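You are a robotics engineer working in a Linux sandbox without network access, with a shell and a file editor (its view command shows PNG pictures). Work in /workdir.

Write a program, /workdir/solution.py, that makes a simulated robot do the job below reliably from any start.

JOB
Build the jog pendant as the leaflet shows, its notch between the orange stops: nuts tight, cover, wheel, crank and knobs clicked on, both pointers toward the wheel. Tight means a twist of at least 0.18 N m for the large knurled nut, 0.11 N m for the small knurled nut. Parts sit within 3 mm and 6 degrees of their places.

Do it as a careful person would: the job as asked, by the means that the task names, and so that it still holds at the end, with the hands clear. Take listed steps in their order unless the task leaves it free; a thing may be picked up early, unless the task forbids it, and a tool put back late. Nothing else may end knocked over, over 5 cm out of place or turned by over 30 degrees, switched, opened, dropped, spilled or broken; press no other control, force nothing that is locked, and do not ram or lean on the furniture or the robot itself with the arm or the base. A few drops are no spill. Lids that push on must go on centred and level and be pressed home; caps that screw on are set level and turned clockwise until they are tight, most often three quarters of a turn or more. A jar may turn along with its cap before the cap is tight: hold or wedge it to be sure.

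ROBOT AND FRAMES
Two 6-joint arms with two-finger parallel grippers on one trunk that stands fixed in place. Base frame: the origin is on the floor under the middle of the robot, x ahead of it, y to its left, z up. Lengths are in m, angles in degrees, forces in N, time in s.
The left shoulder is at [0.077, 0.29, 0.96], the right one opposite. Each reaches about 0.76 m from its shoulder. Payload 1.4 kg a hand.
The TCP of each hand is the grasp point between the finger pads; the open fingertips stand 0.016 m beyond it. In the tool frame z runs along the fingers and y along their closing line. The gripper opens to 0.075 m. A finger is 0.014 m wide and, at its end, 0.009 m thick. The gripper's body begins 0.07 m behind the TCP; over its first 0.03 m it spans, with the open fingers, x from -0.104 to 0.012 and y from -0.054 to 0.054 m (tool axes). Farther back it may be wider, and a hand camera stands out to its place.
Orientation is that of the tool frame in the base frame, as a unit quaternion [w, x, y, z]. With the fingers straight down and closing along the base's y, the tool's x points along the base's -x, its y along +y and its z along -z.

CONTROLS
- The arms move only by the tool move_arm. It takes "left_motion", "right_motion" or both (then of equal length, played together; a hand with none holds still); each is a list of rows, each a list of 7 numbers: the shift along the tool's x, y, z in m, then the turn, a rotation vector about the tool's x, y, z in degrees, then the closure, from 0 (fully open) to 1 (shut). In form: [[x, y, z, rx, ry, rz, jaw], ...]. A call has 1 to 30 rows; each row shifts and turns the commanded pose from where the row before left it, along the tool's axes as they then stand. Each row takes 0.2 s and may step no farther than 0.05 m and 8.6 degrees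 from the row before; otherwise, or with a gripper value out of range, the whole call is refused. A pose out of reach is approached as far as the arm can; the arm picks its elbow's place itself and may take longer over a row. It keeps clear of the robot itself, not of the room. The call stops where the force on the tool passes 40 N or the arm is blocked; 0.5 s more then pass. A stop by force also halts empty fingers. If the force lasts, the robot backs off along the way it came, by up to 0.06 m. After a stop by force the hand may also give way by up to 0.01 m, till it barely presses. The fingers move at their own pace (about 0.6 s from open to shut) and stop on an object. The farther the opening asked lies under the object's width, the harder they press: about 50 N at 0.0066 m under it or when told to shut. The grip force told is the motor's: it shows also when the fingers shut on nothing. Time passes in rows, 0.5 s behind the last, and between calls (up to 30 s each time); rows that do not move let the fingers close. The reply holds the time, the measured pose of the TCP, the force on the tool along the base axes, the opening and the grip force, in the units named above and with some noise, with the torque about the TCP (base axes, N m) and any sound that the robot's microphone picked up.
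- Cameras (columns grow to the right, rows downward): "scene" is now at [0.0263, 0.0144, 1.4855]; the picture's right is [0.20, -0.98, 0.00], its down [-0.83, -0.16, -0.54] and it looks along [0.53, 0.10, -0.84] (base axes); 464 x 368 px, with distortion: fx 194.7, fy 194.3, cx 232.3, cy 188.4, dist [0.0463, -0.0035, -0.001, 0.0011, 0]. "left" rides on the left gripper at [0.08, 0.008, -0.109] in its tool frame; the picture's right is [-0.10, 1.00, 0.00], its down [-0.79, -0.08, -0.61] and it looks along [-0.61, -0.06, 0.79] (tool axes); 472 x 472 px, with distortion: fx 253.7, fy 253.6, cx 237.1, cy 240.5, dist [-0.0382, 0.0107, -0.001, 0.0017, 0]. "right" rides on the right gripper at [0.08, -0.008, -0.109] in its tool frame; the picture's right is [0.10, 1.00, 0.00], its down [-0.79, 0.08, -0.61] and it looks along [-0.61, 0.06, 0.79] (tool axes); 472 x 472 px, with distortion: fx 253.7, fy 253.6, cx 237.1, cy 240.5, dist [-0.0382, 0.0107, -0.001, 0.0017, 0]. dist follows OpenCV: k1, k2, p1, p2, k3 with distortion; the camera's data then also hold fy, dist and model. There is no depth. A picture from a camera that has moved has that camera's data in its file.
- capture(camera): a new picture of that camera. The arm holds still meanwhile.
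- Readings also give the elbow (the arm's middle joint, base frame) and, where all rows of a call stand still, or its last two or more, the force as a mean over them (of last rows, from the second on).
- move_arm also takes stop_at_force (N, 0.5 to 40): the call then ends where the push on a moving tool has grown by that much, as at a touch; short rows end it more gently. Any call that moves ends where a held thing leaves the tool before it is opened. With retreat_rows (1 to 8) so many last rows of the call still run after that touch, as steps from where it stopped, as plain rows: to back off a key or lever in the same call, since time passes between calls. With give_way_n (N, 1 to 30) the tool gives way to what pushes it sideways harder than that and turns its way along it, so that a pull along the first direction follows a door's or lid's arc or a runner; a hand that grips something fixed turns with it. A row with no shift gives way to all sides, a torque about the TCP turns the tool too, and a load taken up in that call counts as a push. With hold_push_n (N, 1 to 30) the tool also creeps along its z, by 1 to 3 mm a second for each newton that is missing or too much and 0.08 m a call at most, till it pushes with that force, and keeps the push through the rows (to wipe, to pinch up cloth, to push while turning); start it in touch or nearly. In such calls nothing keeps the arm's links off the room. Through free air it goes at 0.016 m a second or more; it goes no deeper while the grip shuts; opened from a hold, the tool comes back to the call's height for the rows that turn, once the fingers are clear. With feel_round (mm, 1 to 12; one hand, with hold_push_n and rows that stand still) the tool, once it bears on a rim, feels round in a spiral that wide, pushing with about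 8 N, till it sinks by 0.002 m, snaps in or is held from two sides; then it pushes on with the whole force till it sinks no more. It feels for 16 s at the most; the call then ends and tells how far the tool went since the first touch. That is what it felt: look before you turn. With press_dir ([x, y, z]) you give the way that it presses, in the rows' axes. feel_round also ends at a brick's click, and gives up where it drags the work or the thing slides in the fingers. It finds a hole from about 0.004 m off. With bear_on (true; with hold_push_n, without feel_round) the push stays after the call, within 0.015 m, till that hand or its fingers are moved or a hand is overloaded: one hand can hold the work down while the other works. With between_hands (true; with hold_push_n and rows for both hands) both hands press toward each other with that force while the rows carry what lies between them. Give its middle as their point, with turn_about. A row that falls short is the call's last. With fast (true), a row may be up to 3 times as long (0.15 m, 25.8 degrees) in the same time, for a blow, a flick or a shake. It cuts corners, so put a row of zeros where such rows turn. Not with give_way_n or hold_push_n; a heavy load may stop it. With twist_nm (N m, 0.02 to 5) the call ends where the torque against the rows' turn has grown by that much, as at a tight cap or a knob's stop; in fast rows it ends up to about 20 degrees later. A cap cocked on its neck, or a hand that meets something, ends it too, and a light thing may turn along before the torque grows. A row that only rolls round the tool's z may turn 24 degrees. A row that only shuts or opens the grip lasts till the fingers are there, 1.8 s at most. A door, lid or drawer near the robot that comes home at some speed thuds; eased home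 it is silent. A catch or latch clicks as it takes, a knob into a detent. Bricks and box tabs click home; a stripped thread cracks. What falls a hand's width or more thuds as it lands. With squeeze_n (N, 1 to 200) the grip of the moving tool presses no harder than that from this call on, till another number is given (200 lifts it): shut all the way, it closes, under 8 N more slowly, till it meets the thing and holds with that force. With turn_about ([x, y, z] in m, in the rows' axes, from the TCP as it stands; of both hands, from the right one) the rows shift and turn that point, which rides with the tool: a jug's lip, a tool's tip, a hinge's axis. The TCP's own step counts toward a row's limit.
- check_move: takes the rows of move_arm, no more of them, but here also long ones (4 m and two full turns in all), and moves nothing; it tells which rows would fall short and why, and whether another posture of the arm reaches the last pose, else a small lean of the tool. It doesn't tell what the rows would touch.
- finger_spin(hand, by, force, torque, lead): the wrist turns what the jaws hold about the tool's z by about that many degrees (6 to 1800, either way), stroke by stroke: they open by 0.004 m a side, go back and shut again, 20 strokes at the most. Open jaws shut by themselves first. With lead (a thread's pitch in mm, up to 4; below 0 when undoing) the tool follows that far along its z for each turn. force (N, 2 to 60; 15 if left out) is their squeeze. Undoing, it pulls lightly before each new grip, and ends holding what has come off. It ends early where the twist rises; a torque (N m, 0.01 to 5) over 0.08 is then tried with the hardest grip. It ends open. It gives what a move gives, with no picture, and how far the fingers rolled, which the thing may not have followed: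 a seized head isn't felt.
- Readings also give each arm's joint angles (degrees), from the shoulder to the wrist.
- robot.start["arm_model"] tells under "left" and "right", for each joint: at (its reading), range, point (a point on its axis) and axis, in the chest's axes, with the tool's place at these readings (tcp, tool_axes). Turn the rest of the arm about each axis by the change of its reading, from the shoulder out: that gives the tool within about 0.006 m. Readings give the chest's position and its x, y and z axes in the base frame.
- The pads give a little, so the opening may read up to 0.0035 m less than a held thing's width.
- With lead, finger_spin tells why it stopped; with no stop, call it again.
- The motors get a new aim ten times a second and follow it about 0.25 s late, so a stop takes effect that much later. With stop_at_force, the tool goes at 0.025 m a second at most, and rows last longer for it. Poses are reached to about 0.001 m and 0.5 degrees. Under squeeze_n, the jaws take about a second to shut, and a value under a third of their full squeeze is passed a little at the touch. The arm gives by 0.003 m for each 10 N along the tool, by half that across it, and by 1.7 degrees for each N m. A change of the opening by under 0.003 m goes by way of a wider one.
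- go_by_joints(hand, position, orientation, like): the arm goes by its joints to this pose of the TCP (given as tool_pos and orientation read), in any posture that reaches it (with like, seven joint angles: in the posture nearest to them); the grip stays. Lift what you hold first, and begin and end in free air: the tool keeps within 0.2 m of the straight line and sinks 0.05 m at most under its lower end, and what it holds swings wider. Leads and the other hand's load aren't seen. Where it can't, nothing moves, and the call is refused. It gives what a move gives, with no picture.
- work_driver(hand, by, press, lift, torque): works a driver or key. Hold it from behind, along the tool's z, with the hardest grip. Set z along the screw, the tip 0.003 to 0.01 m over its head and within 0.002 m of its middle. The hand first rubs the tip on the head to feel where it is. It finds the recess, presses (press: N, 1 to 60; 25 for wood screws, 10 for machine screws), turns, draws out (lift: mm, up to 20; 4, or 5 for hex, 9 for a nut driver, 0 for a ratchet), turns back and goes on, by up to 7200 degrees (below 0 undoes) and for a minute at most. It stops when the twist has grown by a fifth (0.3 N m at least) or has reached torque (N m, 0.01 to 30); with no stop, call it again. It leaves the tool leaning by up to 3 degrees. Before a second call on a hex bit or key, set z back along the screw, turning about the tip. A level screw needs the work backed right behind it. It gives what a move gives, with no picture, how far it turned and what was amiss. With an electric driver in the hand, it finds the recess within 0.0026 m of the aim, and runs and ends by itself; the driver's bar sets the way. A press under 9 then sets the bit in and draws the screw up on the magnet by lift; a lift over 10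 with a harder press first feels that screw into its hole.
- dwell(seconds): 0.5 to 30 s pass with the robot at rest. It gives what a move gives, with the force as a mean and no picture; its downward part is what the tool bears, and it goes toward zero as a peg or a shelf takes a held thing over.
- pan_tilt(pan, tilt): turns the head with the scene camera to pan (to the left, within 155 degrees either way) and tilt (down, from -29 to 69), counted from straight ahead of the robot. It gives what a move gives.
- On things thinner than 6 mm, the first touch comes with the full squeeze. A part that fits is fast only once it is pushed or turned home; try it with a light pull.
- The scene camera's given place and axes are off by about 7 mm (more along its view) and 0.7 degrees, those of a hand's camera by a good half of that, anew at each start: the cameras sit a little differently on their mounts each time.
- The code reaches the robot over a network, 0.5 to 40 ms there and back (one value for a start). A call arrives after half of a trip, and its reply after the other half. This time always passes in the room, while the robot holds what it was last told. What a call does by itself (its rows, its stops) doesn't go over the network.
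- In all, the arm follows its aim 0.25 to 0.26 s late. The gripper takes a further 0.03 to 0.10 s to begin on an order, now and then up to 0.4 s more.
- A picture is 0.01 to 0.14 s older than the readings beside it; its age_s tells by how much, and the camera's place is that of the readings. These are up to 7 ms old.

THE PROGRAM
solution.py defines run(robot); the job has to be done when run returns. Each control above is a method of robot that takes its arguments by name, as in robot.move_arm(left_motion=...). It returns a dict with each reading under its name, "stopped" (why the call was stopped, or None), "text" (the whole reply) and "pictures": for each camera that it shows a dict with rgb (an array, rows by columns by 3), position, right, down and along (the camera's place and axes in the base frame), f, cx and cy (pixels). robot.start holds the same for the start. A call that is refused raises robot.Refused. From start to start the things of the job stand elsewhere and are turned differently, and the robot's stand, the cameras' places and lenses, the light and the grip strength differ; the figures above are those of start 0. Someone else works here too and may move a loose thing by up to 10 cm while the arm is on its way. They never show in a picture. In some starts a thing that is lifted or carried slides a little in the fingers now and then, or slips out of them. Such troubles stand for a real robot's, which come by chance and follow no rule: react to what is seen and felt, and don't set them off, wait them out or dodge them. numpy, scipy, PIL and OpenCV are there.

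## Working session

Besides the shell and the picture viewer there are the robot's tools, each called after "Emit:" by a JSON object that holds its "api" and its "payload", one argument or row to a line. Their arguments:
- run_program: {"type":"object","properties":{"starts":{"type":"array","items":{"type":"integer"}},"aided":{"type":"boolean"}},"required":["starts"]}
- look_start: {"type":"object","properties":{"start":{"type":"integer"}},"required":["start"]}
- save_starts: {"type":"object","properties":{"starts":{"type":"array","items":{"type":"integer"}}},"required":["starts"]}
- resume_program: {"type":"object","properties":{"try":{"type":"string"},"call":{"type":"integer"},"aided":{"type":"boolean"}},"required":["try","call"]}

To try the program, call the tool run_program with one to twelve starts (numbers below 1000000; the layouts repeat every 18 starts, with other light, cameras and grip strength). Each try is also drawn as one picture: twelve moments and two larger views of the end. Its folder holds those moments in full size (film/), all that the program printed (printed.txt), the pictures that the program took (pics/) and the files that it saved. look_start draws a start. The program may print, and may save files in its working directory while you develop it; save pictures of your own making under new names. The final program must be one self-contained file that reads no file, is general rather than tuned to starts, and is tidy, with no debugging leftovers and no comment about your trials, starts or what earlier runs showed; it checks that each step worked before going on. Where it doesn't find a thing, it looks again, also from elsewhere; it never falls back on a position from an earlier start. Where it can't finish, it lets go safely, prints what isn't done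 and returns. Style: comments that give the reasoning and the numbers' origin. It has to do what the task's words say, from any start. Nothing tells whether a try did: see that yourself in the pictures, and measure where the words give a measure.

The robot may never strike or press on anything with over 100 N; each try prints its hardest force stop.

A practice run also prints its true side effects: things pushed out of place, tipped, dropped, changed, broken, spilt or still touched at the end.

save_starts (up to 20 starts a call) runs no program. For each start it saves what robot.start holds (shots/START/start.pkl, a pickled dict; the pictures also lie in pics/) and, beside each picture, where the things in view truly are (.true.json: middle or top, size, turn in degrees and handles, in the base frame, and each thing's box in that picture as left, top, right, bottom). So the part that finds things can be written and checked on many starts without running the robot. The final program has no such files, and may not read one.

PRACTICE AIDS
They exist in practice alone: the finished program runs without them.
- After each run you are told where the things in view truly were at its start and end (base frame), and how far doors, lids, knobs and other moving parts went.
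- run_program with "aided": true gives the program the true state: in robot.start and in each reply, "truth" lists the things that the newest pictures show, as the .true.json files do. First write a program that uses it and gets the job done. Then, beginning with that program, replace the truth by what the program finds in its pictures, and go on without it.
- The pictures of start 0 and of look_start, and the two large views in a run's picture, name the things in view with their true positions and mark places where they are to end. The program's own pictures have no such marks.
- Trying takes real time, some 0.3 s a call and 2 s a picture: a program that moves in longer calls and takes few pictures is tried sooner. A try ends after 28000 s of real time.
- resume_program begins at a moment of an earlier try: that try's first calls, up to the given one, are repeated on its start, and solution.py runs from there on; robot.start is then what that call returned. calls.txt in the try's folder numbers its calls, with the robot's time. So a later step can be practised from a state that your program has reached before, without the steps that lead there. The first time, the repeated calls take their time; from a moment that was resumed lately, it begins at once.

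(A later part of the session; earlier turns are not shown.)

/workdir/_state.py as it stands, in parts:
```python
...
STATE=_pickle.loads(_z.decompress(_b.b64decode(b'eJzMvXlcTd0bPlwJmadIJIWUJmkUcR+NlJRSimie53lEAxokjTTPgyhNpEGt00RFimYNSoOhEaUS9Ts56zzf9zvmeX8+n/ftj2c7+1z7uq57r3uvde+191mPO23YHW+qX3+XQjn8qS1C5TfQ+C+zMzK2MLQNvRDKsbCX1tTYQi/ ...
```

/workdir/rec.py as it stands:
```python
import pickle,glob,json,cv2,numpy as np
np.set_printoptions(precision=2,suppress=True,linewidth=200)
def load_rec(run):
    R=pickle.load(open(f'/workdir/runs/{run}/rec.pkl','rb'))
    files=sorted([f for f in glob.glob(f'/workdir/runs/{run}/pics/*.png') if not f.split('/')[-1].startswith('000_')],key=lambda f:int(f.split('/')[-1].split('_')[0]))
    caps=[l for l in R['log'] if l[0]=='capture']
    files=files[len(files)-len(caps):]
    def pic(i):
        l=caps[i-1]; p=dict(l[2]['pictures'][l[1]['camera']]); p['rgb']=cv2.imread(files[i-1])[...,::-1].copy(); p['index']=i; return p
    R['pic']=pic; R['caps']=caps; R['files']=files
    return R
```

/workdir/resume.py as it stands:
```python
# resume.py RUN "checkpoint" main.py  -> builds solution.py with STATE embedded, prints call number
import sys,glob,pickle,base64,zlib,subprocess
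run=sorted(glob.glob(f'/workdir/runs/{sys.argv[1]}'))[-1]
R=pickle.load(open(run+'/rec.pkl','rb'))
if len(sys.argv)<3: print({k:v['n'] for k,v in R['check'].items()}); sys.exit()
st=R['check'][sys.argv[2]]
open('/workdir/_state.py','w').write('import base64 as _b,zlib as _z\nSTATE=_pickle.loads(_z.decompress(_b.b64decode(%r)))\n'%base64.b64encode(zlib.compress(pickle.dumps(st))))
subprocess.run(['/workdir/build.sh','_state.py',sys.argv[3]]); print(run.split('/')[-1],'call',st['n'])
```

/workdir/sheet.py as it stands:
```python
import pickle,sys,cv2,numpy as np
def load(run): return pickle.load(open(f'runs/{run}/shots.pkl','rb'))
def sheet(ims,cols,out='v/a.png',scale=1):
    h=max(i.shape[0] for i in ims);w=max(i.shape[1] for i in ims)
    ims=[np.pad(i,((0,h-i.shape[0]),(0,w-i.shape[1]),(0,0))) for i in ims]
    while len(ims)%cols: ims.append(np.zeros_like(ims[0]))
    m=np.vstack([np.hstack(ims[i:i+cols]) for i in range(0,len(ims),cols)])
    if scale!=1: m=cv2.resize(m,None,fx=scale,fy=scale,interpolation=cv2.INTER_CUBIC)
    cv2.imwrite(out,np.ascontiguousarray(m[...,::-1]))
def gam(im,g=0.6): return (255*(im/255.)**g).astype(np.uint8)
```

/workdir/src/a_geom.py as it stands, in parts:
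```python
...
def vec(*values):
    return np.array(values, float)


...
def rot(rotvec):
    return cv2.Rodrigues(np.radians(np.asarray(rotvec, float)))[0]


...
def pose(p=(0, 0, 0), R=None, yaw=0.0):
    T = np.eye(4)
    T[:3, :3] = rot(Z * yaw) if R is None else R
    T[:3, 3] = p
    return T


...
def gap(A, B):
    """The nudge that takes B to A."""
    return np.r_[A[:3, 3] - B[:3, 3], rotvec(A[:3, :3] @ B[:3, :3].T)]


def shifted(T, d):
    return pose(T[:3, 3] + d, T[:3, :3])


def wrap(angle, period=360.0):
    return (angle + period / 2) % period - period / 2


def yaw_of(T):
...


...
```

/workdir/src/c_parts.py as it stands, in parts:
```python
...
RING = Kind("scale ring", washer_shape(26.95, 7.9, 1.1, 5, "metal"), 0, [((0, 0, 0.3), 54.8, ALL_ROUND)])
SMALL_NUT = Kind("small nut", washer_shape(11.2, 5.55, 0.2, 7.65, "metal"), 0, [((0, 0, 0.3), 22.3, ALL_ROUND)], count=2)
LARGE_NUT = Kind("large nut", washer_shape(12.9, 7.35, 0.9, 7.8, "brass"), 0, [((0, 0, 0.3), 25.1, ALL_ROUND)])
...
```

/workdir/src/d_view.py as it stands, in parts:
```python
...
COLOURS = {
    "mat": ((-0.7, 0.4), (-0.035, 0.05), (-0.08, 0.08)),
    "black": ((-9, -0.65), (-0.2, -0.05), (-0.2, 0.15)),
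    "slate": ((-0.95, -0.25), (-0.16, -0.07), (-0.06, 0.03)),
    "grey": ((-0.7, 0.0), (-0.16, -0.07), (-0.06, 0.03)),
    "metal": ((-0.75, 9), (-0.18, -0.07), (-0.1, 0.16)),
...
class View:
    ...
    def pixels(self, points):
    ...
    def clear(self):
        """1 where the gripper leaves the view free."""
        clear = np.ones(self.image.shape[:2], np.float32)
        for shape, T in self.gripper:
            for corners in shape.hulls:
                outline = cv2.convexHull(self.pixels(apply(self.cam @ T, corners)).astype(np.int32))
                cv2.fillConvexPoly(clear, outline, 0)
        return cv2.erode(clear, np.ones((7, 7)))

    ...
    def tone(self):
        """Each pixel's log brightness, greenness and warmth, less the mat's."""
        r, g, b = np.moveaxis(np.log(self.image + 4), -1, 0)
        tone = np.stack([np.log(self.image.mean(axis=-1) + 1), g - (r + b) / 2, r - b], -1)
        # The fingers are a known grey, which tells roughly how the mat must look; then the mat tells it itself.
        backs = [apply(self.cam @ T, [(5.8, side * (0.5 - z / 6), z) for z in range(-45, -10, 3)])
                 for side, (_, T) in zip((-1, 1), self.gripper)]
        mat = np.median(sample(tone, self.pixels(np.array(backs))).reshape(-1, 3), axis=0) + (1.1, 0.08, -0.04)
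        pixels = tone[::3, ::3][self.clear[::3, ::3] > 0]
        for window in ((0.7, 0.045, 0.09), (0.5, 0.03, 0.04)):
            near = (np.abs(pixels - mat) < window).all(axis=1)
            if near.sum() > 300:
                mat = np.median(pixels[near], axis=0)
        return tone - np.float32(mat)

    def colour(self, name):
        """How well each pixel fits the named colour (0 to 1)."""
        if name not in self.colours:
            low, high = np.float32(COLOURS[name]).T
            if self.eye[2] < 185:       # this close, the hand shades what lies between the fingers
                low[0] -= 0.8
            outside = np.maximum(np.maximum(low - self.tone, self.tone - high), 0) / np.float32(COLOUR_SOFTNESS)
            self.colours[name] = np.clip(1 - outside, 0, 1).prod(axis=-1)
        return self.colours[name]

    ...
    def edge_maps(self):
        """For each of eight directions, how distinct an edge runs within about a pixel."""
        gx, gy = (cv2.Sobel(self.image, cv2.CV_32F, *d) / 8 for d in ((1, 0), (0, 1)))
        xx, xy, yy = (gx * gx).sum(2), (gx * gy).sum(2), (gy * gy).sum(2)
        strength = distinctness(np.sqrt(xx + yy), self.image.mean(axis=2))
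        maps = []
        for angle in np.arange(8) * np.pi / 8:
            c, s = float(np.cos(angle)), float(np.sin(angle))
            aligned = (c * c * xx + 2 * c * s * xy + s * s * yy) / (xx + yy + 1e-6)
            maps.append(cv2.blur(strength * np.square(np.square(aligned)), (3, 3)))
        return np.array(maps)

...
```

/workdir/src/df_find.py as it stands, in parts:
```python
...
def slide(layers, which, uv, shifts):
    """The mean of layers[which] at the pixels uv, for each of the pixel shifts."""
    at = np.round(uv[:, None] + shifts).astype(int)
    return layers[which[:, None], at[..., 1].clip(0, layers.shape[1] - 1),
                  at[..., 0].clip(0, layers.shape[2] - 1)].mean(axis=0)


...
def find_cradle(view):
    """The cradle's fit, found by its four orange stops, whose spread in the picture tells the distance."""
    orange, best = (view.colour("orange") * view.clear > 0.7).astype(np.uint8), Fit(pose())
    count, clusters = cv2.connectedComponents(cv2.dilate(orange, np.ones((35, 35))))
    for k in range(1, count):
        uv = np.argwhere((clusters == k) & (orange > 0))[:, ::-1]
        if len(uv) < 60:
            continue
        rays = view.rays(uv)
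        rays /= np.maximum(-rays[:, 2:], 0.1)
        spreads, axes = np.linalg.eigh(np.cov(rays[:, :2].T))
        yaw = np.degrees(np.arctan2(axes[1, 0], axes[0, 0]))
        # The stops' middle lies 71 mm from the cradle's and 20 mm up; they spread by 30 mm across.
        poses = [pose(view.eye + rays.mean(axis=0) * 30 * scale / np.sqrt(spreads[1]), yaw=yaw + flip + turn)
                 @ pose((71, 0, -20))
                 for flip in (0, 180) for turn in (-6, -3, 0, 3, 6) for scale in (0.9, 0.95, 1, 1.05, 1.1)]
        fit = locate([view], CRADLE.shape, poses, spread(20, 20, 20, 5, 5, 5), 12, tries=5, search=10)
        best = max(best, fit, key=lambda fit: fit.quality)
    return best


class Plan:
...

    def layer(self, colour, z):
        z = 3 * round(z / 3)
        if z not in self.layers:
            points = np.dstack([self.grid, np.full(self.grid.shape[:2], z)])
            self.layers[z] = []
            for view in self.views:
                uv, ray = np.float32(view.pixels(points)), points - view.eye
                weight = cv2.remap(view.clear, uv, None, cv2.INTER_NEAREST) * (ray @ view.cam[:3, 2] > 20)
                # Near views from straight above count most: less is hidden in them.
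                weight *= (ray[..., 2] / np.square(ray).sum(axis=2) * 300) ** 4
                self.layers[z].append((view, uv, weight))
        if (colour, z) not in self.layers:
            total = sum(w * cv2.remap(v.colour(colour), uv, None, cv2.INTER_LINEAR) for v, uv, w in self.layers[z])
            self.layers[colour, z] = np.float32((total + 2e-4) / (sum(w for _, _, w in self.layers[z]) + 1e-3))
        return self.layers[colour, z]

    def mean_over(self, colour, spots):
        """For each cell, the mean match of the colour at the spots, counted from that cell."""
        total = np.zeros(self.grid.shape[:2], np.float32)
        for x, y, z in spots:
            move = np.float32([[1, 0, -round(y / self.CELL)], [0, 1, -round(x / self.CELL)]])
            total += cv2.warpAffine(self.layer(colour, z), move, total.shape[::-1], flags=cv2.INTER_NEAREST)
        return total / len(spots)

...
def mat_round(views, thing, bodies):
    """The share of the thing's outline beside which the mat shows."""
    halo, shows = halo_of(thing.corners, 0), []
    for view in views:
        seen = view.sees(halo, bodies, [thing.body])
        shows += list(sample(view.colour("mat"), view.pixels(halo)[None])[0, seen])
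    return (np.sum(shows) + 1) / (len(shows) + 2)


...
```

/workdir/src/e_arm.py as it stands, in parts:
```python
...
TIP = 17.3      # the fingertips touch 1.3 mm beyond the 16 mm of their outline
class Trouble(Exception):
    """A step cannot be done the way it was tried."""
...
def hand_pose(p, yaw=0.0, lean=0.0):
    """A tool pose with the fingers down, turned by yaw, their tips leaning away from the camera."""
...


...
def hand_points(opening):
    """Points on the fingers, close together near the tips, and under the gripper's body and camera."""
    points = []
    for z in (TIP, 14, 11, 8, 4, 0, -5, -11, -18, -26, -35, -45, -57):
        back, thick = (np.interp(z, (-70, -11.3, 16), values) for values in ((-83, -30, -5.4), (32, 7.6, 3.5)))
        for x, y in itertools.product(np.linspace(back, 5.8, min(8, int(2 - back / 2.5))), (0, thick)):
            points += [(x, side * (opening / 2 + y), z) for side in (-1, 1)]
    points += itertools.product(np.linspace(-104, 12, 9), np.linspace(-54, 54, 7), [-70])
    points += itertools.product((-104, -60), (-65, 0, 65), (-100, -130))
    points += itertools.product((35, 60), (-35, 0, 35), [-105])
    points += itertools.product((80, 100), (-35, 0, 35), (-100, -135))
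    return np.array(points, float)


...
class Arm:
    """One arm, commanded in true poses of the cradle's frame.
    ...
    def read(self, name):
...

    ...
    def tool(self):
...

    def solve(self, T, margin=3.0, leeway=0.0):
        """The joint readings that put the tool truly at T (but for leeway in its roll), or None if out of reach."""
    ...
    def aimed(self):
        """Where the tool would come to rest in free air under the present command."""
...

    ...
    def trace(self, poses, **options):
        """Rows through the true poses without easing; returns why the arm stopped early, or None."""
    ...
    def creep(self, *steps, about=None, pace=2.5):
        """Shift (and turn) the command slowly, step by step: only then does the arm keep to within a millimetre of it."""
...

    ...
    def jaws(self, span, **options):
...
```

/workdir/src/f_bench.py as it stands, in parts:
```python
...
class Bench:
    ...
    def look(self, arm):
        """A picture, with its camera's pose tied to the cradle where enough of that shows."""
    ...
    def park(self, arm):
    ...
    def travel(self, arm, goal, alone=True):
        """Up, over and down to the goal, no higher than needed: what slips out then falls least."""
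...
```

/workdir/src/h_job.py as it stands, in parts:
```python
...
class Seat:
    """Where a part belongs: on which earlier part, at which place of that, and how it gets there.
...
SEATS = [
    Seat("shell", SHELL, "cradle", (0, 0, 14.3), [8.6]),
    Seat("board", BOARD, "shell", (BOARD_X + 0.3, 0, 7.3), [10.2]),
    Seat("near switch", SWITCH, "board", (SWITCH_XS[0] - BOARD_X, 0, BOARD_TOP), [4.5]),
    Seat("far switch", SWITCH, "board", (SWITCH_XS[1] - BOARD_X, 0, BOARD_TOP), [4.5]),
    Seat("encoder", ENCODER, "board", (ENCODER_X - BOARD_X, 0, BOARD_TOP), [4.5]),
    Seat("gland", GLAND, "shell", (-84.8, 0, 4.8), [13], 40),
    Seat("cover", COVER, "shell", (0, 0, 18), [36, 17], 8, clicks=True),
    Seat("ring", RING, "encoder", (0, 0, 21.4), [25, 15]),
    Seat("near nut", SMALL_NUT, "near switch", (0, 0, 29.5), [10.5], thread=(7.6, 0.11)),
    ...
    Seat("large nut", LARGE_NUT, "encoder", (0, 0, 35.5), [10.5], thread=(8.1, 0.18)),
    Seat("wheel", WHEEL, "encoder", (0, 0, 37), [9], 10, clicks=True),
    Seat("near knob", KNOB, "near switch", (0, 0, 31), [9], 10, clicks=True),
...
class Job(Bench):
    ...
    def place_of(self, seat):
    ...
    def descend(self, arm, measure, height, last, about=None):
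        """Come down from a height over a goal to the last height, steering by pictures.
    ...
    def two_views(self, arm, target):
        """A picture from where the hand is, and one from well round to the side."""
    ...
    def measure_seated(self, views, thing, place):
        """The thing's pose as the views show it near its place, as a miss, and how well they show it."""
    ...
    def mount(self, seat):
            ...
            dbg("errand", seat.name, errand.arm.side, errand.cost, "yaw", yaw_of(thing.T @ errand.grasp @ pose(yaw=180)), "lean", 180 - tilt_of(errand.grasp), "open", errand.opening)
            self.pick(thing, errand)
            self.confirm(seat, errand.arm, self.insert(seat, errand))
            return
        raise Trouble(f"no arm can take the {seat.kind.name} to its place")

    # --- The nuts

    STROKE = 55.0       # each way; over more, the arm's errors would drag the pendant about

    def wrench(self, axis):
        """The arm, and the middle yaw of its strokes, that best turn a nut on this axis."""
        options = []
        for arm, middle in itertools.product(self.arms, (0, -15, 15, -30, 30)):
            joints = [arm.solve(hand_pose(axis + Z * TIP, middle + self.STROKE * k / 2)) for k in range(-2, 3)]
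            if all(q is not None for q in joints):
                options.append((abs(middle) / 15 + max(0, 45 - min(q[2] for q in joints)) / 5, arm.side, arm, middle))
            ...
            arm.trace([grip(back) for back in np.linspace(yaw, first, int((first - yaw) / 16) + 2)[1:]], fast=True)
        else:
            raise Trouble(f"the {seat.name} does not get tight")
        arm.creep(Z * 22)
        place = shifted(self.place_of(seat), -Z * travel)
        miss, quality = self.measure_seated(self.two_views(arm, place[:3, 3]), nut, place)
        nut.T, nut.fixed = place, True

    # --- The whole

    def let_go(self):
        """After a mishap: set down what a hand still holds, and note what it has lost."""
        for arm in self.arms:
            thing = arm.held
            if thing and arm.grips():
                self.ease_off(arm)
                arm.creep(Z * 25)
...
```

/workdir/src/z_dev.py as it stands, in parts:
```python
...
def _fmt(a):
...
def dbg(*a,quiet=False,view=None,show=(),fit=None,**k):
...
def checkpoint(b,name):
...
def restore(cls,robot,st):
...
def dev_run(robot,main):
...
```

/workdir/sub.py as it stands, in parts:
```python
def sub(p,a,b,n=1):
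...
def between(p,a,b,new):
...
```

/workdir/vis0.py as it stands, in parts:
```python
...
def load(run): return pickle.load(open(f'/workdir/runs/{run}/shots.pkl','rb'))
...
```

```bash
cd /workdir && cat > t.py <<'E'
from dev import *
import pickle
R=pickle.load(open('runs/024_start5/rec.pkl','rb')); n0=R['n0']
def P(r): 
    q=r['left_orientation']; return pose(1000*vec(*r['left_tool_pos']),Rotation.from_quat([*q[1:],q[0]]).as_matrix())
C=None
for i,(n,k,r) in enumerate(R['log']):
    if n!='move_arm' or 'left_motion' not in k: continue
    if i+n0<598: C=P(r); continue
    for row in k['left_motion']: C=C@pose(1000*vec(*row[:3]),rot(row[3:6]))
    if len(k['left_motion'])>1 or 'squeeze_n' in k: print(i+n0,len(k['left_motion']),C[:3,3].round(1),gap(P(r),C).round(1),k.get('squeeze_n'),[l for l in r['text'].split('\n') if not l.startswith(('time_s','left_','right_','chest','head'))])
E
python3 t.py | cut -c1-200
```

```text
598 4 [356.4 130.4 816.9] [-1.7  1.2  0.4 -0.1  0.1  0.2] None ["left joints allow a turn about the tool's z of: [170.0, -70.0]"]
600 6 [356.6 130.5 801.8] [-1.  -1.4  2.8 -0.1  0.1  0.1] None ["left joints allow a turn about the tool's z of: [170.0, -70.0]"]
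603 1 [356.6 130.5 801.8] [ 0.6 -1.2  3.7 -0.5 -0.3 -0.1] 8 ["left joints allow a turn about the tool's z of: [170.0, -70.0]"]
625 1 [361.2 130.3 802.1] [-0.3  1.4  3.9 -0.4 -0.   0.5] 200 ["left joints allow a turn about the tool's z of: [110.0, -130.0]"]
626 8 [355.2 129.9 801.7] [ 1.4 -0.2  0.7  0.1 -0.3 -0.4] None ["left joints allow a turn about the tool's z of: [170.0, -70.0]"]
628 1 [355.2 129.9 801.7] [ 0.8  0.3 -0.2 -0.6 -0.8 -0.4] 8 ["left joints allow a turn about the tool's z of: [170.0, -70.0]"]
650 1 [360.2 129.9 802.6] [-0.9  1.5 -0.9 -0.2 -0.7  0.9] 200 ["left joints allow a turn about the tool's z of: [110.0, -130.0]"]
651 8 [354.1 130.3 801.2] [-2.1 -2.2  0.9 -0.2 -1.  -0.7] None ["left joints allow a turn about the tool's z of: [170.0, -70.0]"]
653 1 [354.1 130.3 801.2] [-2.3 -1.4 -0.2 -1.  -0.8 -0.4] 8 ["left joints allow a turn about the tool's z of: [170.0, -70.0]"]
655 4 [359.2 132.  801.6] [-5.5  2.1  0.1 -1.2  0.5  0.8] None ["left joints allow a turn about the tool's z of: [140.0, -100.0]"]
657 4 [361.2 131.5 802.9] [-4.4  3.1 -0.3 -0.7 -0.   0.9] None ["left joints allow a turn about the tool's z of: [110.0, -130.0]"]
659 1 [361.2 131.5 802.9] [-4.7  2.7  0.1 -0.5  0.5  0.3] 200 ["left joints allow a turn about the tool's z of: [110.0, -130.0]"]
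660 8 [354.7 131.2 801.1] [ 3.4 -1.5  1.3 -0.3 -1.  -0.5] None ["left joints allow a turn about the tool's z of: [170.0, -70.0]"]
662 1 [354.7 131.2 801.1] [ 1.8 -2.1  0.7 -1.  -1.7 -0.7] 8 ["left joints allow a turn about the tool's z of: [170.0, -70.0]"]
664 4 [358.  131.7 802.8] [ 0.9  1.3  0.7 -0.9 -1.7  0.8] None ["left joints allow a turn about the tool's z of: [140.0, -100.0]"]
666 4 [359.5 129.9 804.1] [ 0.3  1.2 -0.2 -0.9 -1.5  2.2] None ["left joints allow a turn about the tool's z of: [110.0, -130.0]"]
668 1 [359.5 129.9 804.1] [-5.6  3.  -1.4 -0.2 -0.   0.6] 200 ["left joints allow a turn about the tool's z of: [110.0, -130.0]"]
669 8 [353.1 130.2 802.7] [-9.4 -1.4 -2.7 -0.4  0.9 -0.5] None ["left joints allow a turn about the tool's z of: [170.0, -70.0]"]
671 1 [353.1 130.2 802.7] [-12.1  -3.5  -1.3  -1.4   1.5  -0.2] 8 ["left joints allow a turn about the tool's z of: [170.0, -70.0]"]
673 4 [360.1 132.8 803.8] [-16.9   3.   -0.2  -0.4   2.9   0.6] None ["left joints allow a turn about the tool's z of: [140.0, -100.0]"]
675 4 [362.9 132.7 802.4] [-17.1   5.2   0.7   1.    2.6   0.5] None ["left joints allow a turn about the tool's z of: [110.0, -130.0]"]
677 1 [362.9 132.7 802.4] [-15.7   4.5  -1.4   0.4   2.4   0.5] 200 ["left joints allow a turn about the tool's z of: [110.0, -130.0]"]
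678 8 [356.2 129.9 801.3] [-4.   0.2  0.  -0.5 -0.2 -0.2] None ["left joints allow a turn about the tool's z of: [170.0, -70.0]"]
```

```bash
cd /workdir
python3 - <<'E'
from sub import *
between('e_arm.py','''    points = []
    for z in (TIP, 14''','''    points += itertools.product(np.linspace(-104''','''    points = []
    # To the touch a finger is bulkier than it looks: a stack of blocks, each given by its end, back and thickness.
    for end, back, thick in ((TIP, -7, 9), (5, -34, 11), (-11, -62, 20), (-40, -90, 30)):
        xs, ys = (np.linspace(a, b, int((b - a) / (5.5 - end / 7) + 1.5)) for a, b in ((back, 7), (0, thick)))
        for (x, y), side in itertools.product(itertools.product(xs, ys), (-1, 1)):
            rim = x in xs[[0, -1]] and y in ys[[0, -1]]
            points += [(x, side * (opening / 2 + y), end - up) for up in ((0, 4, 8) if rim else (0,))]
''')
# memory
sub('d_view.py','''        """How well each pixel fits the named colour (0 to 1)."""''','''        """How well each pixel fits the named colour (0 to 255)."""''')
sub('d_view.py','''self.colours[name] = np.clip(1 - outside, 0, 1).prod(axis=-1)''','''self.colours[name] = np.uint8(255 * np.clip(1 - outside, 0, 1).prod(axis=-1))''')
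sub('d_view.py','''        return tone - np.float32(mat)''','''        return np.float16(tone - mat)''')
sub('d_view.py','''how distinct an edge runs within about a pixel."""''','''how distinct an edge runs within about a pixel (0 to 255)."""''')
sub('d_view.py','''        return np.array(maps)''','''        return np.uint8(255 * np.array(maps))''')
sub('d_view.py','''clear = np.ones(self.image.shape[:2], np.float32)''','''clear = np.ones(self.image.shape[:2], np.uint8)''')
sub('df_find.py','''"""The mean of layers[which] at the pixels uv, for each of the pixel shifts."""''','''"""The mean (0 to 1) of layers[which] at the pixels uv, for each of the pixel shifts."""''')
sub('df_find.py','''layers.shape[2] - 1)].mean(axis=0)''','''layers.shape[2] - 1)].mean(axis=0) / 255''')
sub('df_find.py','''(view.colour("orange") * view.clear > 0.7)''','''(view.colour("orange") * view.clear > 180)''')
sub('df_find.py','''view.pixels(halo)[None])[0, seen])''','''view.pixels(halo)[None])[0, seen] / 255)''')
between('df_find.py','''    def layer(self, colour, z):''','''    def mean_over''','''    def layer(self, colour, z):
        z = 3 * round(z / 3)
        if (colour, z) not in self.layers:
            points = np.dstack([self.grid, np.full(self.grid.shape[:2], z)])
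            totals, weights = {name: 2e-4 for name in (["mat"] if colour == "mat" else COLOURS)}, 1e-3
            for view in self.views:
                uv, ray = np.float32(view.pixels(points)), points - view.eye
                weight = cv2.remap(view.clear, uv, None, cv2.INTER_NEAREST) * (ray @ view.cam[:3, 2] > 20)
                # Near views from straight above count most: less is hidden in them.
                weight = np.float32(weight * (ray[..., 2] / np.square(ray).sum(axis=2) * 300) ** 4)
                weights = weights + weight
                for name in totals:
                    totals[name] = totals[name] + weight / 255 * cv2.remap(view.colour(name), uv, None, cv2.INTER_LINEAR)
            self.layers.update({(name, z): total / weights for name, total in totals.items()})
        return self.layers[colour, z]

''')
sub('h_job.py','''(0, 0, 18), [36, 17], 8''','''(0, 0, 18.1), [36, 17], 8''')
between('h_job.py','''    Seat("ring"''','''    Seat("wheel"''','''    Seat("ring", RING, "encoder", (0, 0, 22.1), [24.3, 14.3]),
    Seat("near nut", SMALL_NUT, "near switch", (0, 0, 26), [14], thread=(4, 0.11)),
    Seat("far nut", SMALL_NUT, "far switch", (0, 0, 26), [14], thread=(4, 0.11)),
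    Seat("large nut", LARGE_NUT, "encoder", (0, 0, 32), [14], thread=(4, 0.18)),
''')
between('h_job.py','''    STROKE = 55.0''','''    # --- The whole''','''    STROKE = 40.0       # each way; farther round, a finger would meet the neighbouring nut

    @staticmethod
    def nut_grip(foot, yaw):
        """The grip on a nut that comes down on the point foot; the lower corner of the fingertips stays just above that.

        Leaning by 15 degrees puts the wrist over the nut, so that the arm's large joints hardly move in a stroke,
        and lifts the backs of the fingers over the neighbouring shaft.
        """
        return hand_pose(foot + Z * 5.5, yaw, 15) @ pose(Z * (3 - TIP))

    def wrench(self, foot):
        """The arm, and the middle yaw of its strokes, that best turn a nut there."""
        options = []
        for arm, middle in itertools.product(self.arms, (0, -8, 8)):
            joints = [arm.solve(self.nut_grip(foot, middle + self.STROKE * k / 2)) for k in range(-2, 3)]
            if all(q is not None for q in joints):
                options.append((abs(middle) / 8 + max(0, 55 - min(q[2] for q in joints)) / 5, arm.side, arm, middle))
        if not options:
            raise Trouble("no arm can turn the nut")
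        return min(options, key=lambda option: option[:2])[2:]

    def tighten(self, seat):
        """Run the nut down its thread by strokes of the wrist, and pull it tight."""
        nut, (travel, need) = self.seated[seat.name], seat.thread
        foot = self.place_of(seat)[:3, 3] - Z * travel
        arm, middle = self.wrench(foot)
        yaws, width = middle + self.STROKE * np.linspace(1, -1, 11), 2 * nut.kind.radius
        trim, squeeze = np.zeros(3), 15

        def measure():
            self.look(arm)
            return gap(self.nut_grip(foot, yaws[0]), arm.tool())

        arm.jaws(width + 8, squeeze_n=200)
        self.travel(arm, shifted(self.nut_grip(foot, yaws[0]), Z * 25))
        self.descend(arm, measure, 25, 15)
        arm.creep(-Z * 15)
        nut.fixed = False       # it moves now, and must not mislead the look at the assembly
        for stroke in range(34):
            miss = measure()
            trim = np.clip(trim + 0.3 * miss[:3], -4, 4)
            arm.jaws(0, squeeze_n=squeeze)
            opening = arm.opening()
            if abs(opening - width) > 3:
                raise Trouble(f"the fingers did not get the {seat.name}")
            stopped = arm.trace([self.nut_grip(foot + trim, yaw) for yaw in yaws[1:]], twist_nm=0.3)
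            twist, yaw = arm.twist(), yaw_of(arm.aimed() @ pose(yaw=180))
            force = vec(*arm.read("contact_force"))
            arm.jaws(width + 8, squeeze_n=200)
            self.look(arm)
            dbg("stroke", stroke, squeeze, miss[:3], gap(self.nut_grip(foot, yaw), arm.tool())[:3], "twist", twist, arm.twist(), yaw, force, opening, stopped and stopped[:40], tr(self, "nut"), self.link.sounds[1:])
            if squeeze > 34:
                break
            if twist > 0.155 or squeeze > 15:
                squeeze += 5
            arm.trace([self.nut_grip(foot + trim, back) for back in np.linspace(yaw, yaws[0], 6)[1:]], fast=True)
        arm.creep(Z * 22)
        place = shifted(self.place_of(seat), -Z * travel)
        miss, quality = self.measure_seated(self.two_views(arm, place[:3, 3]), nut, place)
        nut.T, nut.fixed = place, True

''')
E
cat >> src/z_dev.py <<'E'
def tr(b,*names):
    o=[]; T=b.link.state.get('truth',[]); c=[t for t in T if 'cradle' in t['name']]
    if c: tr.c=np.array(c[0]['centre'])*(1000,1000,0)+(0,0,740)
    for t in T:
        if any(n in t['name'] for n in names) and t['centre'][2]>.765 and hasattr(tr,'c'): o+=[t['name'][-5:],(np.array(t['centre'])*1000-tr.c).round(),wrap(t['yaw']+90),t['tilt']]
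    return ' '.join(_fmt(x) for x in o).replace('.00','').replace('.0 ',' ').replace('.0]',']')
E
cat > t_nut.py <<'E'
def main(robot):
    b=restore(Job,robot,STATE); arm=b.arms[0]
    b.look(arm); arm.jaws(0,squeeze_n=200)
    goal=hand_pose((-27,19,46.5+TIP),0)
    b.travel(arm,shifted(goal,Z*25)); b.look(arm); arm.creep(gap(shifted(goal,Z*5),arm.tool()))
    arm.creep(-Z*20); arm.creep(Z*45)
    b.seated['cover'].T[2,3]=32.4; b.seated['ring'].T[2,3]=45.3
    for seat in SEATS[8:]:
        b.mount(seat); dbg('T',tr(b,'nut','cover','knob','wheel','crank'),b.link.sounds)
        if seat.thread: b.tighten(seat)
        checkpoint(b,seat.name)
    b.park(arm)
def run(robot): dev_run(robot,main)
E
python3 resume.py 023_start5 ring t_nut.py; cat > t.py <<'E'
from dev import *
print(len(hand_points(30)))
import pickle
st=pickle.load(open('runs/023_start5/rec.pkl','rb'))['check']['ring']
a=Arm.__new__(Arm); a.__dict__.update(st['arms'][0])
for lean in (0,10,15,20,25):
  for x in (-44,46):
    q=np.array([a.solve(hand_pose(vec(x,0,50),y,lean)@pose(-Z*TIP)) for y in (-40,0,40)]); print(lean,x,np.ptp(q,axis=0).round(1),q[1].round())
E
python3 t.py; head -20 dev.py
```

```text
023_start5 call 529
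433
0 -44 [ 7.6  4.8  8.2  3.3  0.  72.4] [ 28.  35. 100.  46.  91.  20.]
0 46 [ 6.5  5.1  9.5  4.4  0.  73.5] [23. 52. 69. 59. 91. 15.]
10 -44 [ 2.1  0.   0.2  6.5 10.9 77.4] [ 30.  27. 111.  33.  96.  22.]
10 46 [ 1.8  0.   0.3  5.3 11.5 77.6] [24. 42. 86. 43. 95. 17.]
15 -44 [ 0.9  2.5  4.5 11.9 16.7 79.9] [ 32.  24. 117.  27.  99.  23.]
15 46 [ 0.8  2.3  4.5 10.2 17.6 79.4] [25. 38. 93. 35. 97. 17.]
20 -44 [ 4.   5.1  8.9 17.8 22.6 82.3] [ 33.  21. 122.  21. 102.  24.]
20 46 [ 3.4  4.5  8.6 15.3 23.9 81.1] [ 26.  35. 100.  28. 100.  17.]
25 -44 [ 7.2  7.6 13.3 24.1 28.7 84.8] [ 35.  18. 127.  14. 105.  25.]
25 46 [ 6.2  6.5 12.6 20.7 30.3 82.6] [ 27.  32. 107.  20. 102.  18.]
from rec import *
from sheet import sheet,gam
import glob as _g
for f in sorted(_g.glob('/workdir/src/[a-y]*_*.py')): exec(open(f).read())
NAMES={'back shell':SHELL,'circuit board':BOARD,'rotary switch':SWITCH,'round encoder':ENCODER,'cable gland':GLAND,'front cover':COVER,'scale ring':RING,'small knurled nut':SMALL_NUT,'large knurled nut':LARGE_NUT,'hand wheel':WHEEL,'selector knob':KNOB,'crank handle':CRANK,'board rest':REST,'ring peg':PEG,'crank block':BLOCK,'assembly cradle':CRADLE}
def truth_T(t,C=np.eye(4)):
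    k=NAMES[t['name']]; T=pose(np.array(t['centre'])*1000,yaw=t['yaw']+90)
    c=k.shape.corners; T=T@pose(-(c.min(0)*[1,1,0]+c.max(0))/2)
    return inv(C)@T
def draw(v,items,scale=2,g=0.6,bodies=()):
    im=cv2.resize(gam(v.rgb,g),None,fx=scale,fy=scale,interpolation=cv2.INTER_CUBIC)
    for it in items:
        _,uv,_=v.edges([it[:2]],bodies)
        for u in uv: cv2.circle(im,tuple(np.round(((u+.5)*scale-.5)*8).astype(int)),5,it[2] if len(it)>2 else (255,0,255),-1,cv2.LINE_AA,3)
    return im[::-1,::-1]
def mkview(R,m,C):
    p=R['pic'](m[1]); v=View(p,inv(C)@m[2],[(s,inv(m[3])@T) for s,T in fingers_at(m[4])+[(PALM,pose())]]); v.rgb=p['rgb']; v.hand=m[5]; return v
def dbg(*a,**k): pass
KN={k.name:k for k in LOOSE_KINDS+[CRADLE]}
def getview(R,i):
```

Emit:
{"api": "resume_program", "payload": {
  "try": "023_start5",
  "call": 529,
  "aided": true
}}

```text
start 5: the program ran to its end; ended at 2163 s after 905 calls; force stops 1, the hardest at 40 N; side effects: jog knob1 is still touched; picture: runs/026_start5/film.png
truly, at the start (base frame, m): back shell middle [0.39, 0.247, 0.749], turned -100.0 degrees; circuit board middle [0.395, 0.4, 0.762], turned -133.0 degrees; round encoder middle [0.526, 0.483, 0.763], turned -7.0 degrees; rotary switch middle [0.524, 0.233, 0.76], turned 132.0 degrees; cable gland middle [0.547, 0.351, 0.747], turned -97.0 degrees; scale ring middle [0.563, -0.16, 0.743], turned -112.0 degrees; front cover middle [0.402, 0.019, 0.746], turned -88.0 degrees; large knurled nut middle [0.407, -0.092, 0.744], turned 103.0 degrees; hand wheel middle [0.48, -0.075, 0.747], turned 59.0 degrees; crank handle middle [0.528, 0.12, 0.753], turned 140.0 degrees; small knurled nut middle [0.405, -0.193, 0.744], turned -79.0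 degrees; small knurled nut middle [0.481, -0.217, 0.744], turned 121.0 degrees; selector knob middle [0.513, 0.038, 0.748], turned -102.0 degrees; selector knob middle [0.576, 0.048, 0.748], turned -90.0 degrees; handwheel pendant middle [0.41, -0.618, 1.022], turned -94.0 degrees; assembly cradle middle [0.4, 0.13, 0.752], turned -90.0 degrees
truly, at the end (base frame, m): back shell middle [0.4, 0.13, 0.763], turned -90.0 degrees; cable gland middle [0.311, 0.13, 0.765], turned -90.0 degrees; scale ring middle [0.445, 0.13, 0.789], turned -40.0 degrees; front cover middle [0.399, 0.13, 0.78], turned -90.0 degrees; large knurled nut middle [0.446, 0.13, 0.796], turned 95.0 degrees; hand wheel middle [0.446, 0.13, 0.807], turned -89.0 degrees; crank handle middle [0.528, 0.12, 0.753], turned 140.0 degrees; small knurled nut middle [0.356, 0.13, 0.791], turned 57.0 degrees; small knurled nut middle [0.39, 0.13, 0.792], turned 44.0 degrees; selector knob middle [0.356, 0.13, 0.803], turned -88.0 degrees; selector knob middle [0.39, 0.13, 0.805], turned -91.0 degrees; assembly cradle middle [0.4, 0.13, 0.752], turned -90.0 degrees; ring peg middle [0.335, -0.075, 0.748], turned -90.0 degrees; board rest middle [0.354, 0.348, 0.748], turned -82.0 degrees; crank block middle [0.33, -0.16, 0.747], turned -90.0 degrees; leaflet middle [0.739, 0.19, 0.873], turned -84.0 degrees
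truly, parts that move: step knob turns from 0 (shut) to -90 (open) degrees: -0 at the start, -0 to -0 on the way, -0 at the end
<run_path>.Bump: the left arm was stopped: stopped in row 4 (left hand): the force on the tool passed its limit at 40 N (the readings are from after the stop); the commanded pose is now the measured o
real 1668 cpu 266
```

```bash
cd /workdir; W=175 ./lg '026*' 0 9999 "descend\|hold \|inspect\|hover\|offset" | grep -v "^[0-9]* [0-9]*s stroke" | cut -d' ' -f1,3- | head -90
```

```text
536 >> move_arm heard: snap
545 errand near nut right 3.51 yaw 30.01 lean 20.00 open 36.30
559 down [-0.3 0 -0.1 -0.1 -0.1 0.0] tips 0.66 2.10
560 grip 21.50 22.30
578 standing near nut [-0.4 -0.6 0 -0.5 0.3 0.2] 3.30
585 seated small nut 0.68 [0.4 0.5 -0.3 1.7 1.7 0.0] [-43.8 0.2 48.9] [True, True] #19
585 T cover [0 0 39] -1 0 d nut [-44 1 52] 146 0 ['snap']
790 >> move_arm stopped in row 10 (left hand): the held thing left the tool; the commanded pose is now the measured one
796 >> move_arm stopped in row 7 (left hand): the held thing left the tool; the commanded pose is now the measured one
805 seated small nut 0.65 [0.7 0.6 0.5 1.7 -2.7 -0.0] [-43.5 0.6 45.7] [True, True] #92
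811 found l nut 0.68 | missing
811 relay small nut right 6.81 None [-40.0 -155.0 0.0] 60.00
830 down [1.3 1.3 0.5 0.1 -0.1 -0.1] tips 2.51 3.80
831 grip 21.50 22.30
847 errand far nut left 0.01 yaw -44.56 lean 0.00 open 36.30
859 down [0.3 -0.2 0.8 -0.6 0.3 0.2] tips 0.61 2.40
860 grip 22.20 22.30
874 standing far nut [-0.4 0.1 0.5 0.4 0.3 -0.4] 4.20
881 seated small nut 0.63 [0.5 0 -0.1 -0.7 -1.4 0.0] [-9.6 0.3 49.1] [True, True] #116
881 T cover [0 0 39] -1 0 d nut [-44 1 49] 146 0 d nut [-10 0 52] -60 0 ['snap']
942 seated small nut 0.62 [0.5 0.1 2.0 -0.5 -3.0 0.0] [-9.4 0.4 47.2] [True, True] #138
948 errand large nut left 1.79 yaw -44.97 lean 20.00 open 39.10
973 down [0.6 -0.9 0.5 0 0 0.1] tips 2.25 2.40
974 grip 24.50 25.10
991 standing large nut [0.2 -0.3 1.7 0 0.1 -0.2] 3.50
999 seated large nut 0.55 [0 0.4 -1.2 -0.3 -2.2 -0.0] [46.3 -1.0 54.0] [True, True] #159
999 T cover [0 0 39] -1 0 d nut [46 -1 58] -153 0 d nut [-44 0 49] 146 0 d nut [-10 0 51] 133 0 ['snap']
1100 >> move_arm stopped in row 10 (left hand): the held thing left the tool; the commanded pose is now the measured one
1106 >> move_arm stopped in row 4 (left hand): the held thing left the tool; the commanded pose is now the measured one
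1126 seated large nut 0.64 [0.7 0.1 -0.9 2.7 -1.0 0.0] [47.0 -1.2 50.3] [True, True] #202
1132 relay hand wheel right 1.21 None [20.0 -140.0 0.0] 30.00
1147 down [-0.9 -1.2 0.3 0.3 -0.1 0.3] tips -0.97 2.70
1148 grip 43.80 45.60
1164 errand wheel left 0.06 yaw -2.50 lean 0.00 open 59.60
1175 down [0.5 0.1 0.6 -0.5 0 -0.2] tips -3.61 2.60
1176 grip 44.10 45.60
1196 >> move_arm heard: snap
1197 standing wheel [0 -0.5 0.1 -0.2 0 -0.1] 3.30
1199 shoved wheel [0.1 -0.5 0.1 -0.4 -0.3 -0.2] 9.20
1201 eased wheel [0.1 -0.5 0.1 -0.1 0.2 -0.2] 2.80
1208 seated hand wheel 0.61 [0 0.2 0.2 0.3 0.2 1.0] [46.3 -2.1 60.4] [True, True] #231
1208 T cover [0 -1 38] -2 0 d nut [46 -2 55] -177 0 wheel [46 -2 66] -1 0 d nut [-44 1 49] 145 0 d nut [-10 0 51] 132 0 ['snap', 'pop', 'snap']
1214 errand near knob left 2.89 yaw -133.80 lean 0.00 open 33.80
1225 down [0.8 1.7 -0.5 0.5 -0.3 -0.6] tips 3.10 -0.60
1226 grip 18.60 19.80
1245 >> move_arm heard: snap
1246 standing near knob [-0.7 -0.6 -0.1 -0.2 0.3 -0.1] 5.40
1248 shoved near knob [-0.7 -0.7 -0.2 -0.9 1.2 -0.3] 12.70
1250 eased near knob [-0.7 -0.7 -0.2 -0.7 0.9 0.1] 5.30
1257 seated knob 0.50 [1.0 1.0 0.4 1.7 -1.5 0.5] [-43.2 1.2 54.6] [True, True] #250
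1257 T cover [0 -1 38] -2 0 d nut [46 -2 55] -177 0 wheel [46 -2 66] -1 0 d nut [-44 1 49] 145 0 d nut [-10 0 51] 132 0 knob [-44 1 61] 0 0 ['snap', 'pop', 'snap', 'snap
1261 relay knob left 3.21 9.44 [125.0 40.0 0.0] 0.00
1275 down [-1.3 -0.3 0.2 0 -0.3 0.1] tips 4.98 -0.10
1276 grip 19.10 19.80
1294 errand far knob left 1.05 yaw -4.86 lean 10.00 open 33.80
1308 down [-1.1 0.9 -0.8 0.2 -0.1 1.0] tips 4.75 1.90
1309 grip 19.20 19.80
1323 standing far knob [0.8 0.3 -2.3 0.1 0.2 0.0] 6.90
1325 shoved far knob [0.6 0.4 -2.2 0.2 -0.3 0.6] 13.90
1327 pressed far knob [0.4 0.4 -2.1 0.6 0.3 0.7] 20.30
1329 pressed far knob [0.3 0.5 -2.0 0.7 0.4 0.8] 25.30
1331 pressed far knob [0.2 0.5 -1.9 0.8 0.7 0.8] 29.20
1333 pressed far knob [-2.2 0.5 -1.1 0.7 0.1 0.7] 34.00
1335 eased far knob [0.2 0.5 -2.1 0.7 0.8 0.5] 7.20
1344 standing far knob [-0.8 2.1 -10.2 0.3 0.7 0.3] 9.90
1346 shoved far knob [-1.1 2.1 -9.9 0.8 1.9 0.9] 17.10
1348 eased far knob [-1.1 2.3 -10.2 0.8 1.8 0.8] 7.10
1365 standing far knob [-3.2 0.5 -10.1 0.2 0.4 -0.0] 12.60
1367 shoved far knob [-3.4 0.8 -10.0 0.8 1.5 0.1] 18.80
1369 eased far knob [-3.6 0.9 -10.2 0.5 0.9 0.1] 9.00
1380 standing far knob [-2.4 1.5 -10.1 0.2 0.6 -0.0] 8.70
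1382 shoved far knob [-2.6 1.5 -10.0 0.9 1.3 0.4] 16.90
1384 eased far knob [-2.7 1.7 -10.1 0.7 0.8 0.3] 9.70
1391 standing far knob [0.3 -0.4 -2.3 -0.4 0.3 -0.1] 7.00
1393 shoved far knob [0.2 -0.3 -2.2 -0.8 0.9 -0.1] 13.70
1395 pressed far knob [0 -0.2 -2.2 -0.7 1.0 0.0] 17.50
1397 pressed far knob [-0.2 -0.2 -2.0 -0.4 1.0 0.3] 22.60
1399 pressed far knob [-0.9 -0.1 -1.4 -0.2 1.1 0.3] 27.80
1401 pressed far knob [-1.5 -0.2 -1.2 -0.1 0.8 0.6] 31.40
1403 pressed far knob [-2.3 0 -0.9 -0.2 0.4 0.9] 36.30
1405 eased far knob [-0.1 -0.1 -1.9 0 0.5 0.3] 4.30
1412 standing far knob [-5.4 2.5 -9.9 0.1 1.0 -0.1] 9.10
1423 standing far knob [1.0 0.1 -1.9 0.4 0.9 0.0] 6.50
1425 shoved far knob [1.0 0.2 -2.0 0.9 2.1 0.1] 13.60
1427 pressed far knob [0.7 0.2 -1.7 1.0 2.2 0.2] 18.50
1429 pressed far knob [0.5 0.3 -1.5 0.9 2.0 0.4] 23.70
1431 pressed far knob [0.4 0.4 -1.5 0.9 1.9 0.5] 28.10
1433 pressed far knob [-0.8 0.5 -0.7 0.8 1.9 0.7] 31.40
1434 >> move_arm stopped in row 4 (left hand): the force on the tool passed its limit at 40 N (the readings are from after the stop); the commanded pose is now the measu
Traceback recent call last):
```

```bash
cd /workdir && W=200 ./lg '026*' | grep " stroke " | cut -d' ' -f4- | sed 's/twist //; s/None //; s/d nut //g; s/\[\]//' | head -34
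```

```text
0 15 [0.8 -0.7 -0.7] [-2.4 -1.8 -3.2] 0.03 0.00 -40.00 [-1.4 -0.4 -0.9] 23.10 [-44 1 52] 66 0 
1 15 [-1.2 -0.1 -0.3] [0.2 -1.3 -1.0] 0.00 0.02 -40.00 [5.0 -3.1 -0.2] 22.50 [-44 0 52] -14 0 
2 15 [-1.0 -0.1 -0.6] [0.3 -0.8 0.7] 0.07 0.02 -40.00 [2.1 -1.0 0.1] 21.70 [-44 0 52] -94 0 
3 15 [1.6 1.6 0.6] [-0.6 -0.6 -1.5] 0.09 0.01 -40.00 [2.5 -2.4 -0.5] 22.60 [-44 1 51] -167 0 
4 15 [-1.4 -1.0 -1.0] [0.1 -0.7 0.1] 0.08 0.03 -40.00 [3.7 -2.4 0.5] 22.80 [-44 0 51] 122 0 
5 15 [-1.9 0.4 -0.7] [1.2 -1.1 0.4] 0.06 0.04 -40.00 [1.7 -1.5 1.4] 22.40 [-44 0 51] 48 0 
6 15 [-0.8 -0.5 -1.1] [-0.2 -1.3 -0.6] 0.06 0.03 -40.00 [0.9 0.3 0.8] 22.90 [-44 1 51] -23 0 
7 15 [-0.6 -0.5 -0.0] [1.5 -2.6 -0.5] 0.03 0.01 -40.00 [1.7 -1.5 -1.8] 22.60 [-44 1 51] -95 0 
8 15 [-0.3 -3.2 -1.9] [1.5 -1.6 0.2] 0.06 0.02 -40.00 [-1.5 0.6 1.6] 22.50 [-44 1 50] -167 0 
9 15 [-4.7 -1.1 0.3] [-1.0 0.9 0.4] 0.11 0.05 -40.00 [-1.3 -0.1 2.8] 22.50 [-44 0 50] 122 0 
10 15 [1.2 -1.8 0.5] [1.8 -0.2 0.3] 0.13 0.02 -40.00 [-3.5 3.7 0.9] 22.10 [-44 0 50] 50 0 
11 15 [0.5 2.4 0.1] [0.9 -1.1 0.2] 0.08 -0.01 -40.00 [1.2 -0.5 1.0] 22.40 [-44 0 50] -23 0 
12 15 [0.3 1.5 -0.6] [-0.3 -1.5 -0.0] -0.01 -0.05 -40.00 [-5.0 2.2 -0.6] 22.30 [-44 0 50] -95 0 
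13 15 [-1.2 0.6 -1.7] [0.6 -0.8 0.8] 0.07 0.03 -40.00 [2.6 -3.5 1.0] 22.70 [-44 0 49] -168 0 
14 15 [0.5 -0.4 0.1] [0.8 -1.0 -0.0] 0.08 0.01 -40.00 [4.2 -3.0 0.2] 22.60 [-44 1 49] 150 0 
15 15 [-0.4 -0.9 0.2] [0.5 -1.7 -0.2] 0.08 0.03 -40.00 [2.5 -2.0 -0.1] 23.10 [-44 1 49] 149 0 
16 15 [-1.2 -0.6 -1.9] [0 -1.1 0.3] 0.04 0.02 -40.00 [0.7 -2.9 0.2] 22.50 [-44 1 49] 149 0 
17 15 [-1.2 -4.0 0.6] [-1.5 -1.7 0.2] 0.09 -0.01 -40.00 [-2.9 1.9 0.9] 22.70 [-44 0 49] 149 0 
18 15 [3.8 -0.3 0.7] [-7.0 5.4 0.0] 0.06 0.01 -40.00 [-1.7 0.2 0.3] 23.00 [-44 1 49] 149 0 
19 15 [-3.3 0.8 0.6] [-0.3 0.5 -0.0] 0.12 0.00 -40.00 [0 -1.6 -0.1] 22.80 [-44 1 49] 149 0 
20 15 [2.7 -2.6 0.7] [-2.1 -0.3 -4.2] 0.10 0.02 -40.00 [1.6 -2.0 0.8] 22.80 [-44 1 49] 146 0 
21 15 [-2.6 1.6 -1.3] [-0.6 -0.5 0.3] 0.09 0.06 -40.00 [1.6 -2.7 -0.4] 23.00 [-44 1 49] 146 0 
22 15 [-1.2 -1.6 0.8] [-0.5 -0.3 -2.2] 0.12 0.02 -40.00 [-3.8 2.9 -0.2] 23.10 [-44 1 49] 146 0 
23 15 [-2.3 1.3 -0.9] [1.2 -1.4 0.0] 0.10 0.03 -40.00 [2.1 -1.0 -0.5] 22.50 [-44 1 49] 146 0 
24 15 [0.4 -1.1 -1.2] [-1.6 0.4 -0.8] 0.09 0.04 -40.00 [-0.1 -0.4 0.3] 22.90 [-44 1 49] 146 0 
25 15 [-0.4 0.2 -0.6] [-0.7 -1.1 -0.5] 0.11 0.04 -40.00 [-1.1 0.7 0.4] 22.90 [-44 1 49] 146 0 
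26 15 [-2.1 -0.4 0.8] [-1.7 -2.1 -2.3] 0.09 0.01 -40.00 [-0.5 -0.8 -0.5] 23.30 [-44 1 49] 146 0 
27 15 [-3.7 -0.5 -3.0] [-2.5 1.9 0.3] -0.02 0.02 -40.00 [1.4 -1.6 1.5] 23.00 [-44 1 49] 146 0 
28 15 [-3.9 -4.8 0.6] [-2.9 -0.1 0.0] 0.09 0.00 -40.00 [0.9 -0.8 0.9] 22.70 [-44 1 49] 146 0 
29 15 [-5.3 -1.0 0.1] [-5.0 2.5 -0.1] 0.05 0.01 -40.00 [-0.1 -1.6 -1.2] 22.90 [-44 1 49] 146 0 
30 15 [-0.7 -2.9 0.6] [-2.9 -1.5 -0.8] 0.10 0.01 -40.00 [-0.3 0.8 2.7] 22.70 [-44 1 49] 146 0 
31 15 [-4.0 0.3 0.1] [-4.9 3.4 -0.0] 0.03 -0.07 -40.00 [1.4 -1.2 -0.3] 22.90 [-44 1 49] 146 0 
32 15 [-4.7 -0.1 -0.1] [-10.2 2.1 0.8] 0.01 0.01 -26.20 [-2.6 1.6 0.5] 22.90 stopped in row 10 (left hand): the held [-44 0 49] 146 0 
33 15 [9.3 2.4 0.4] [11.5 3.5 0.0] -0.01 -0.01 0.58 [-4.9 3.0 1.4] 21.30 stopped in row 7 (left hand): the held t [-44 1 49] 146 0 
```

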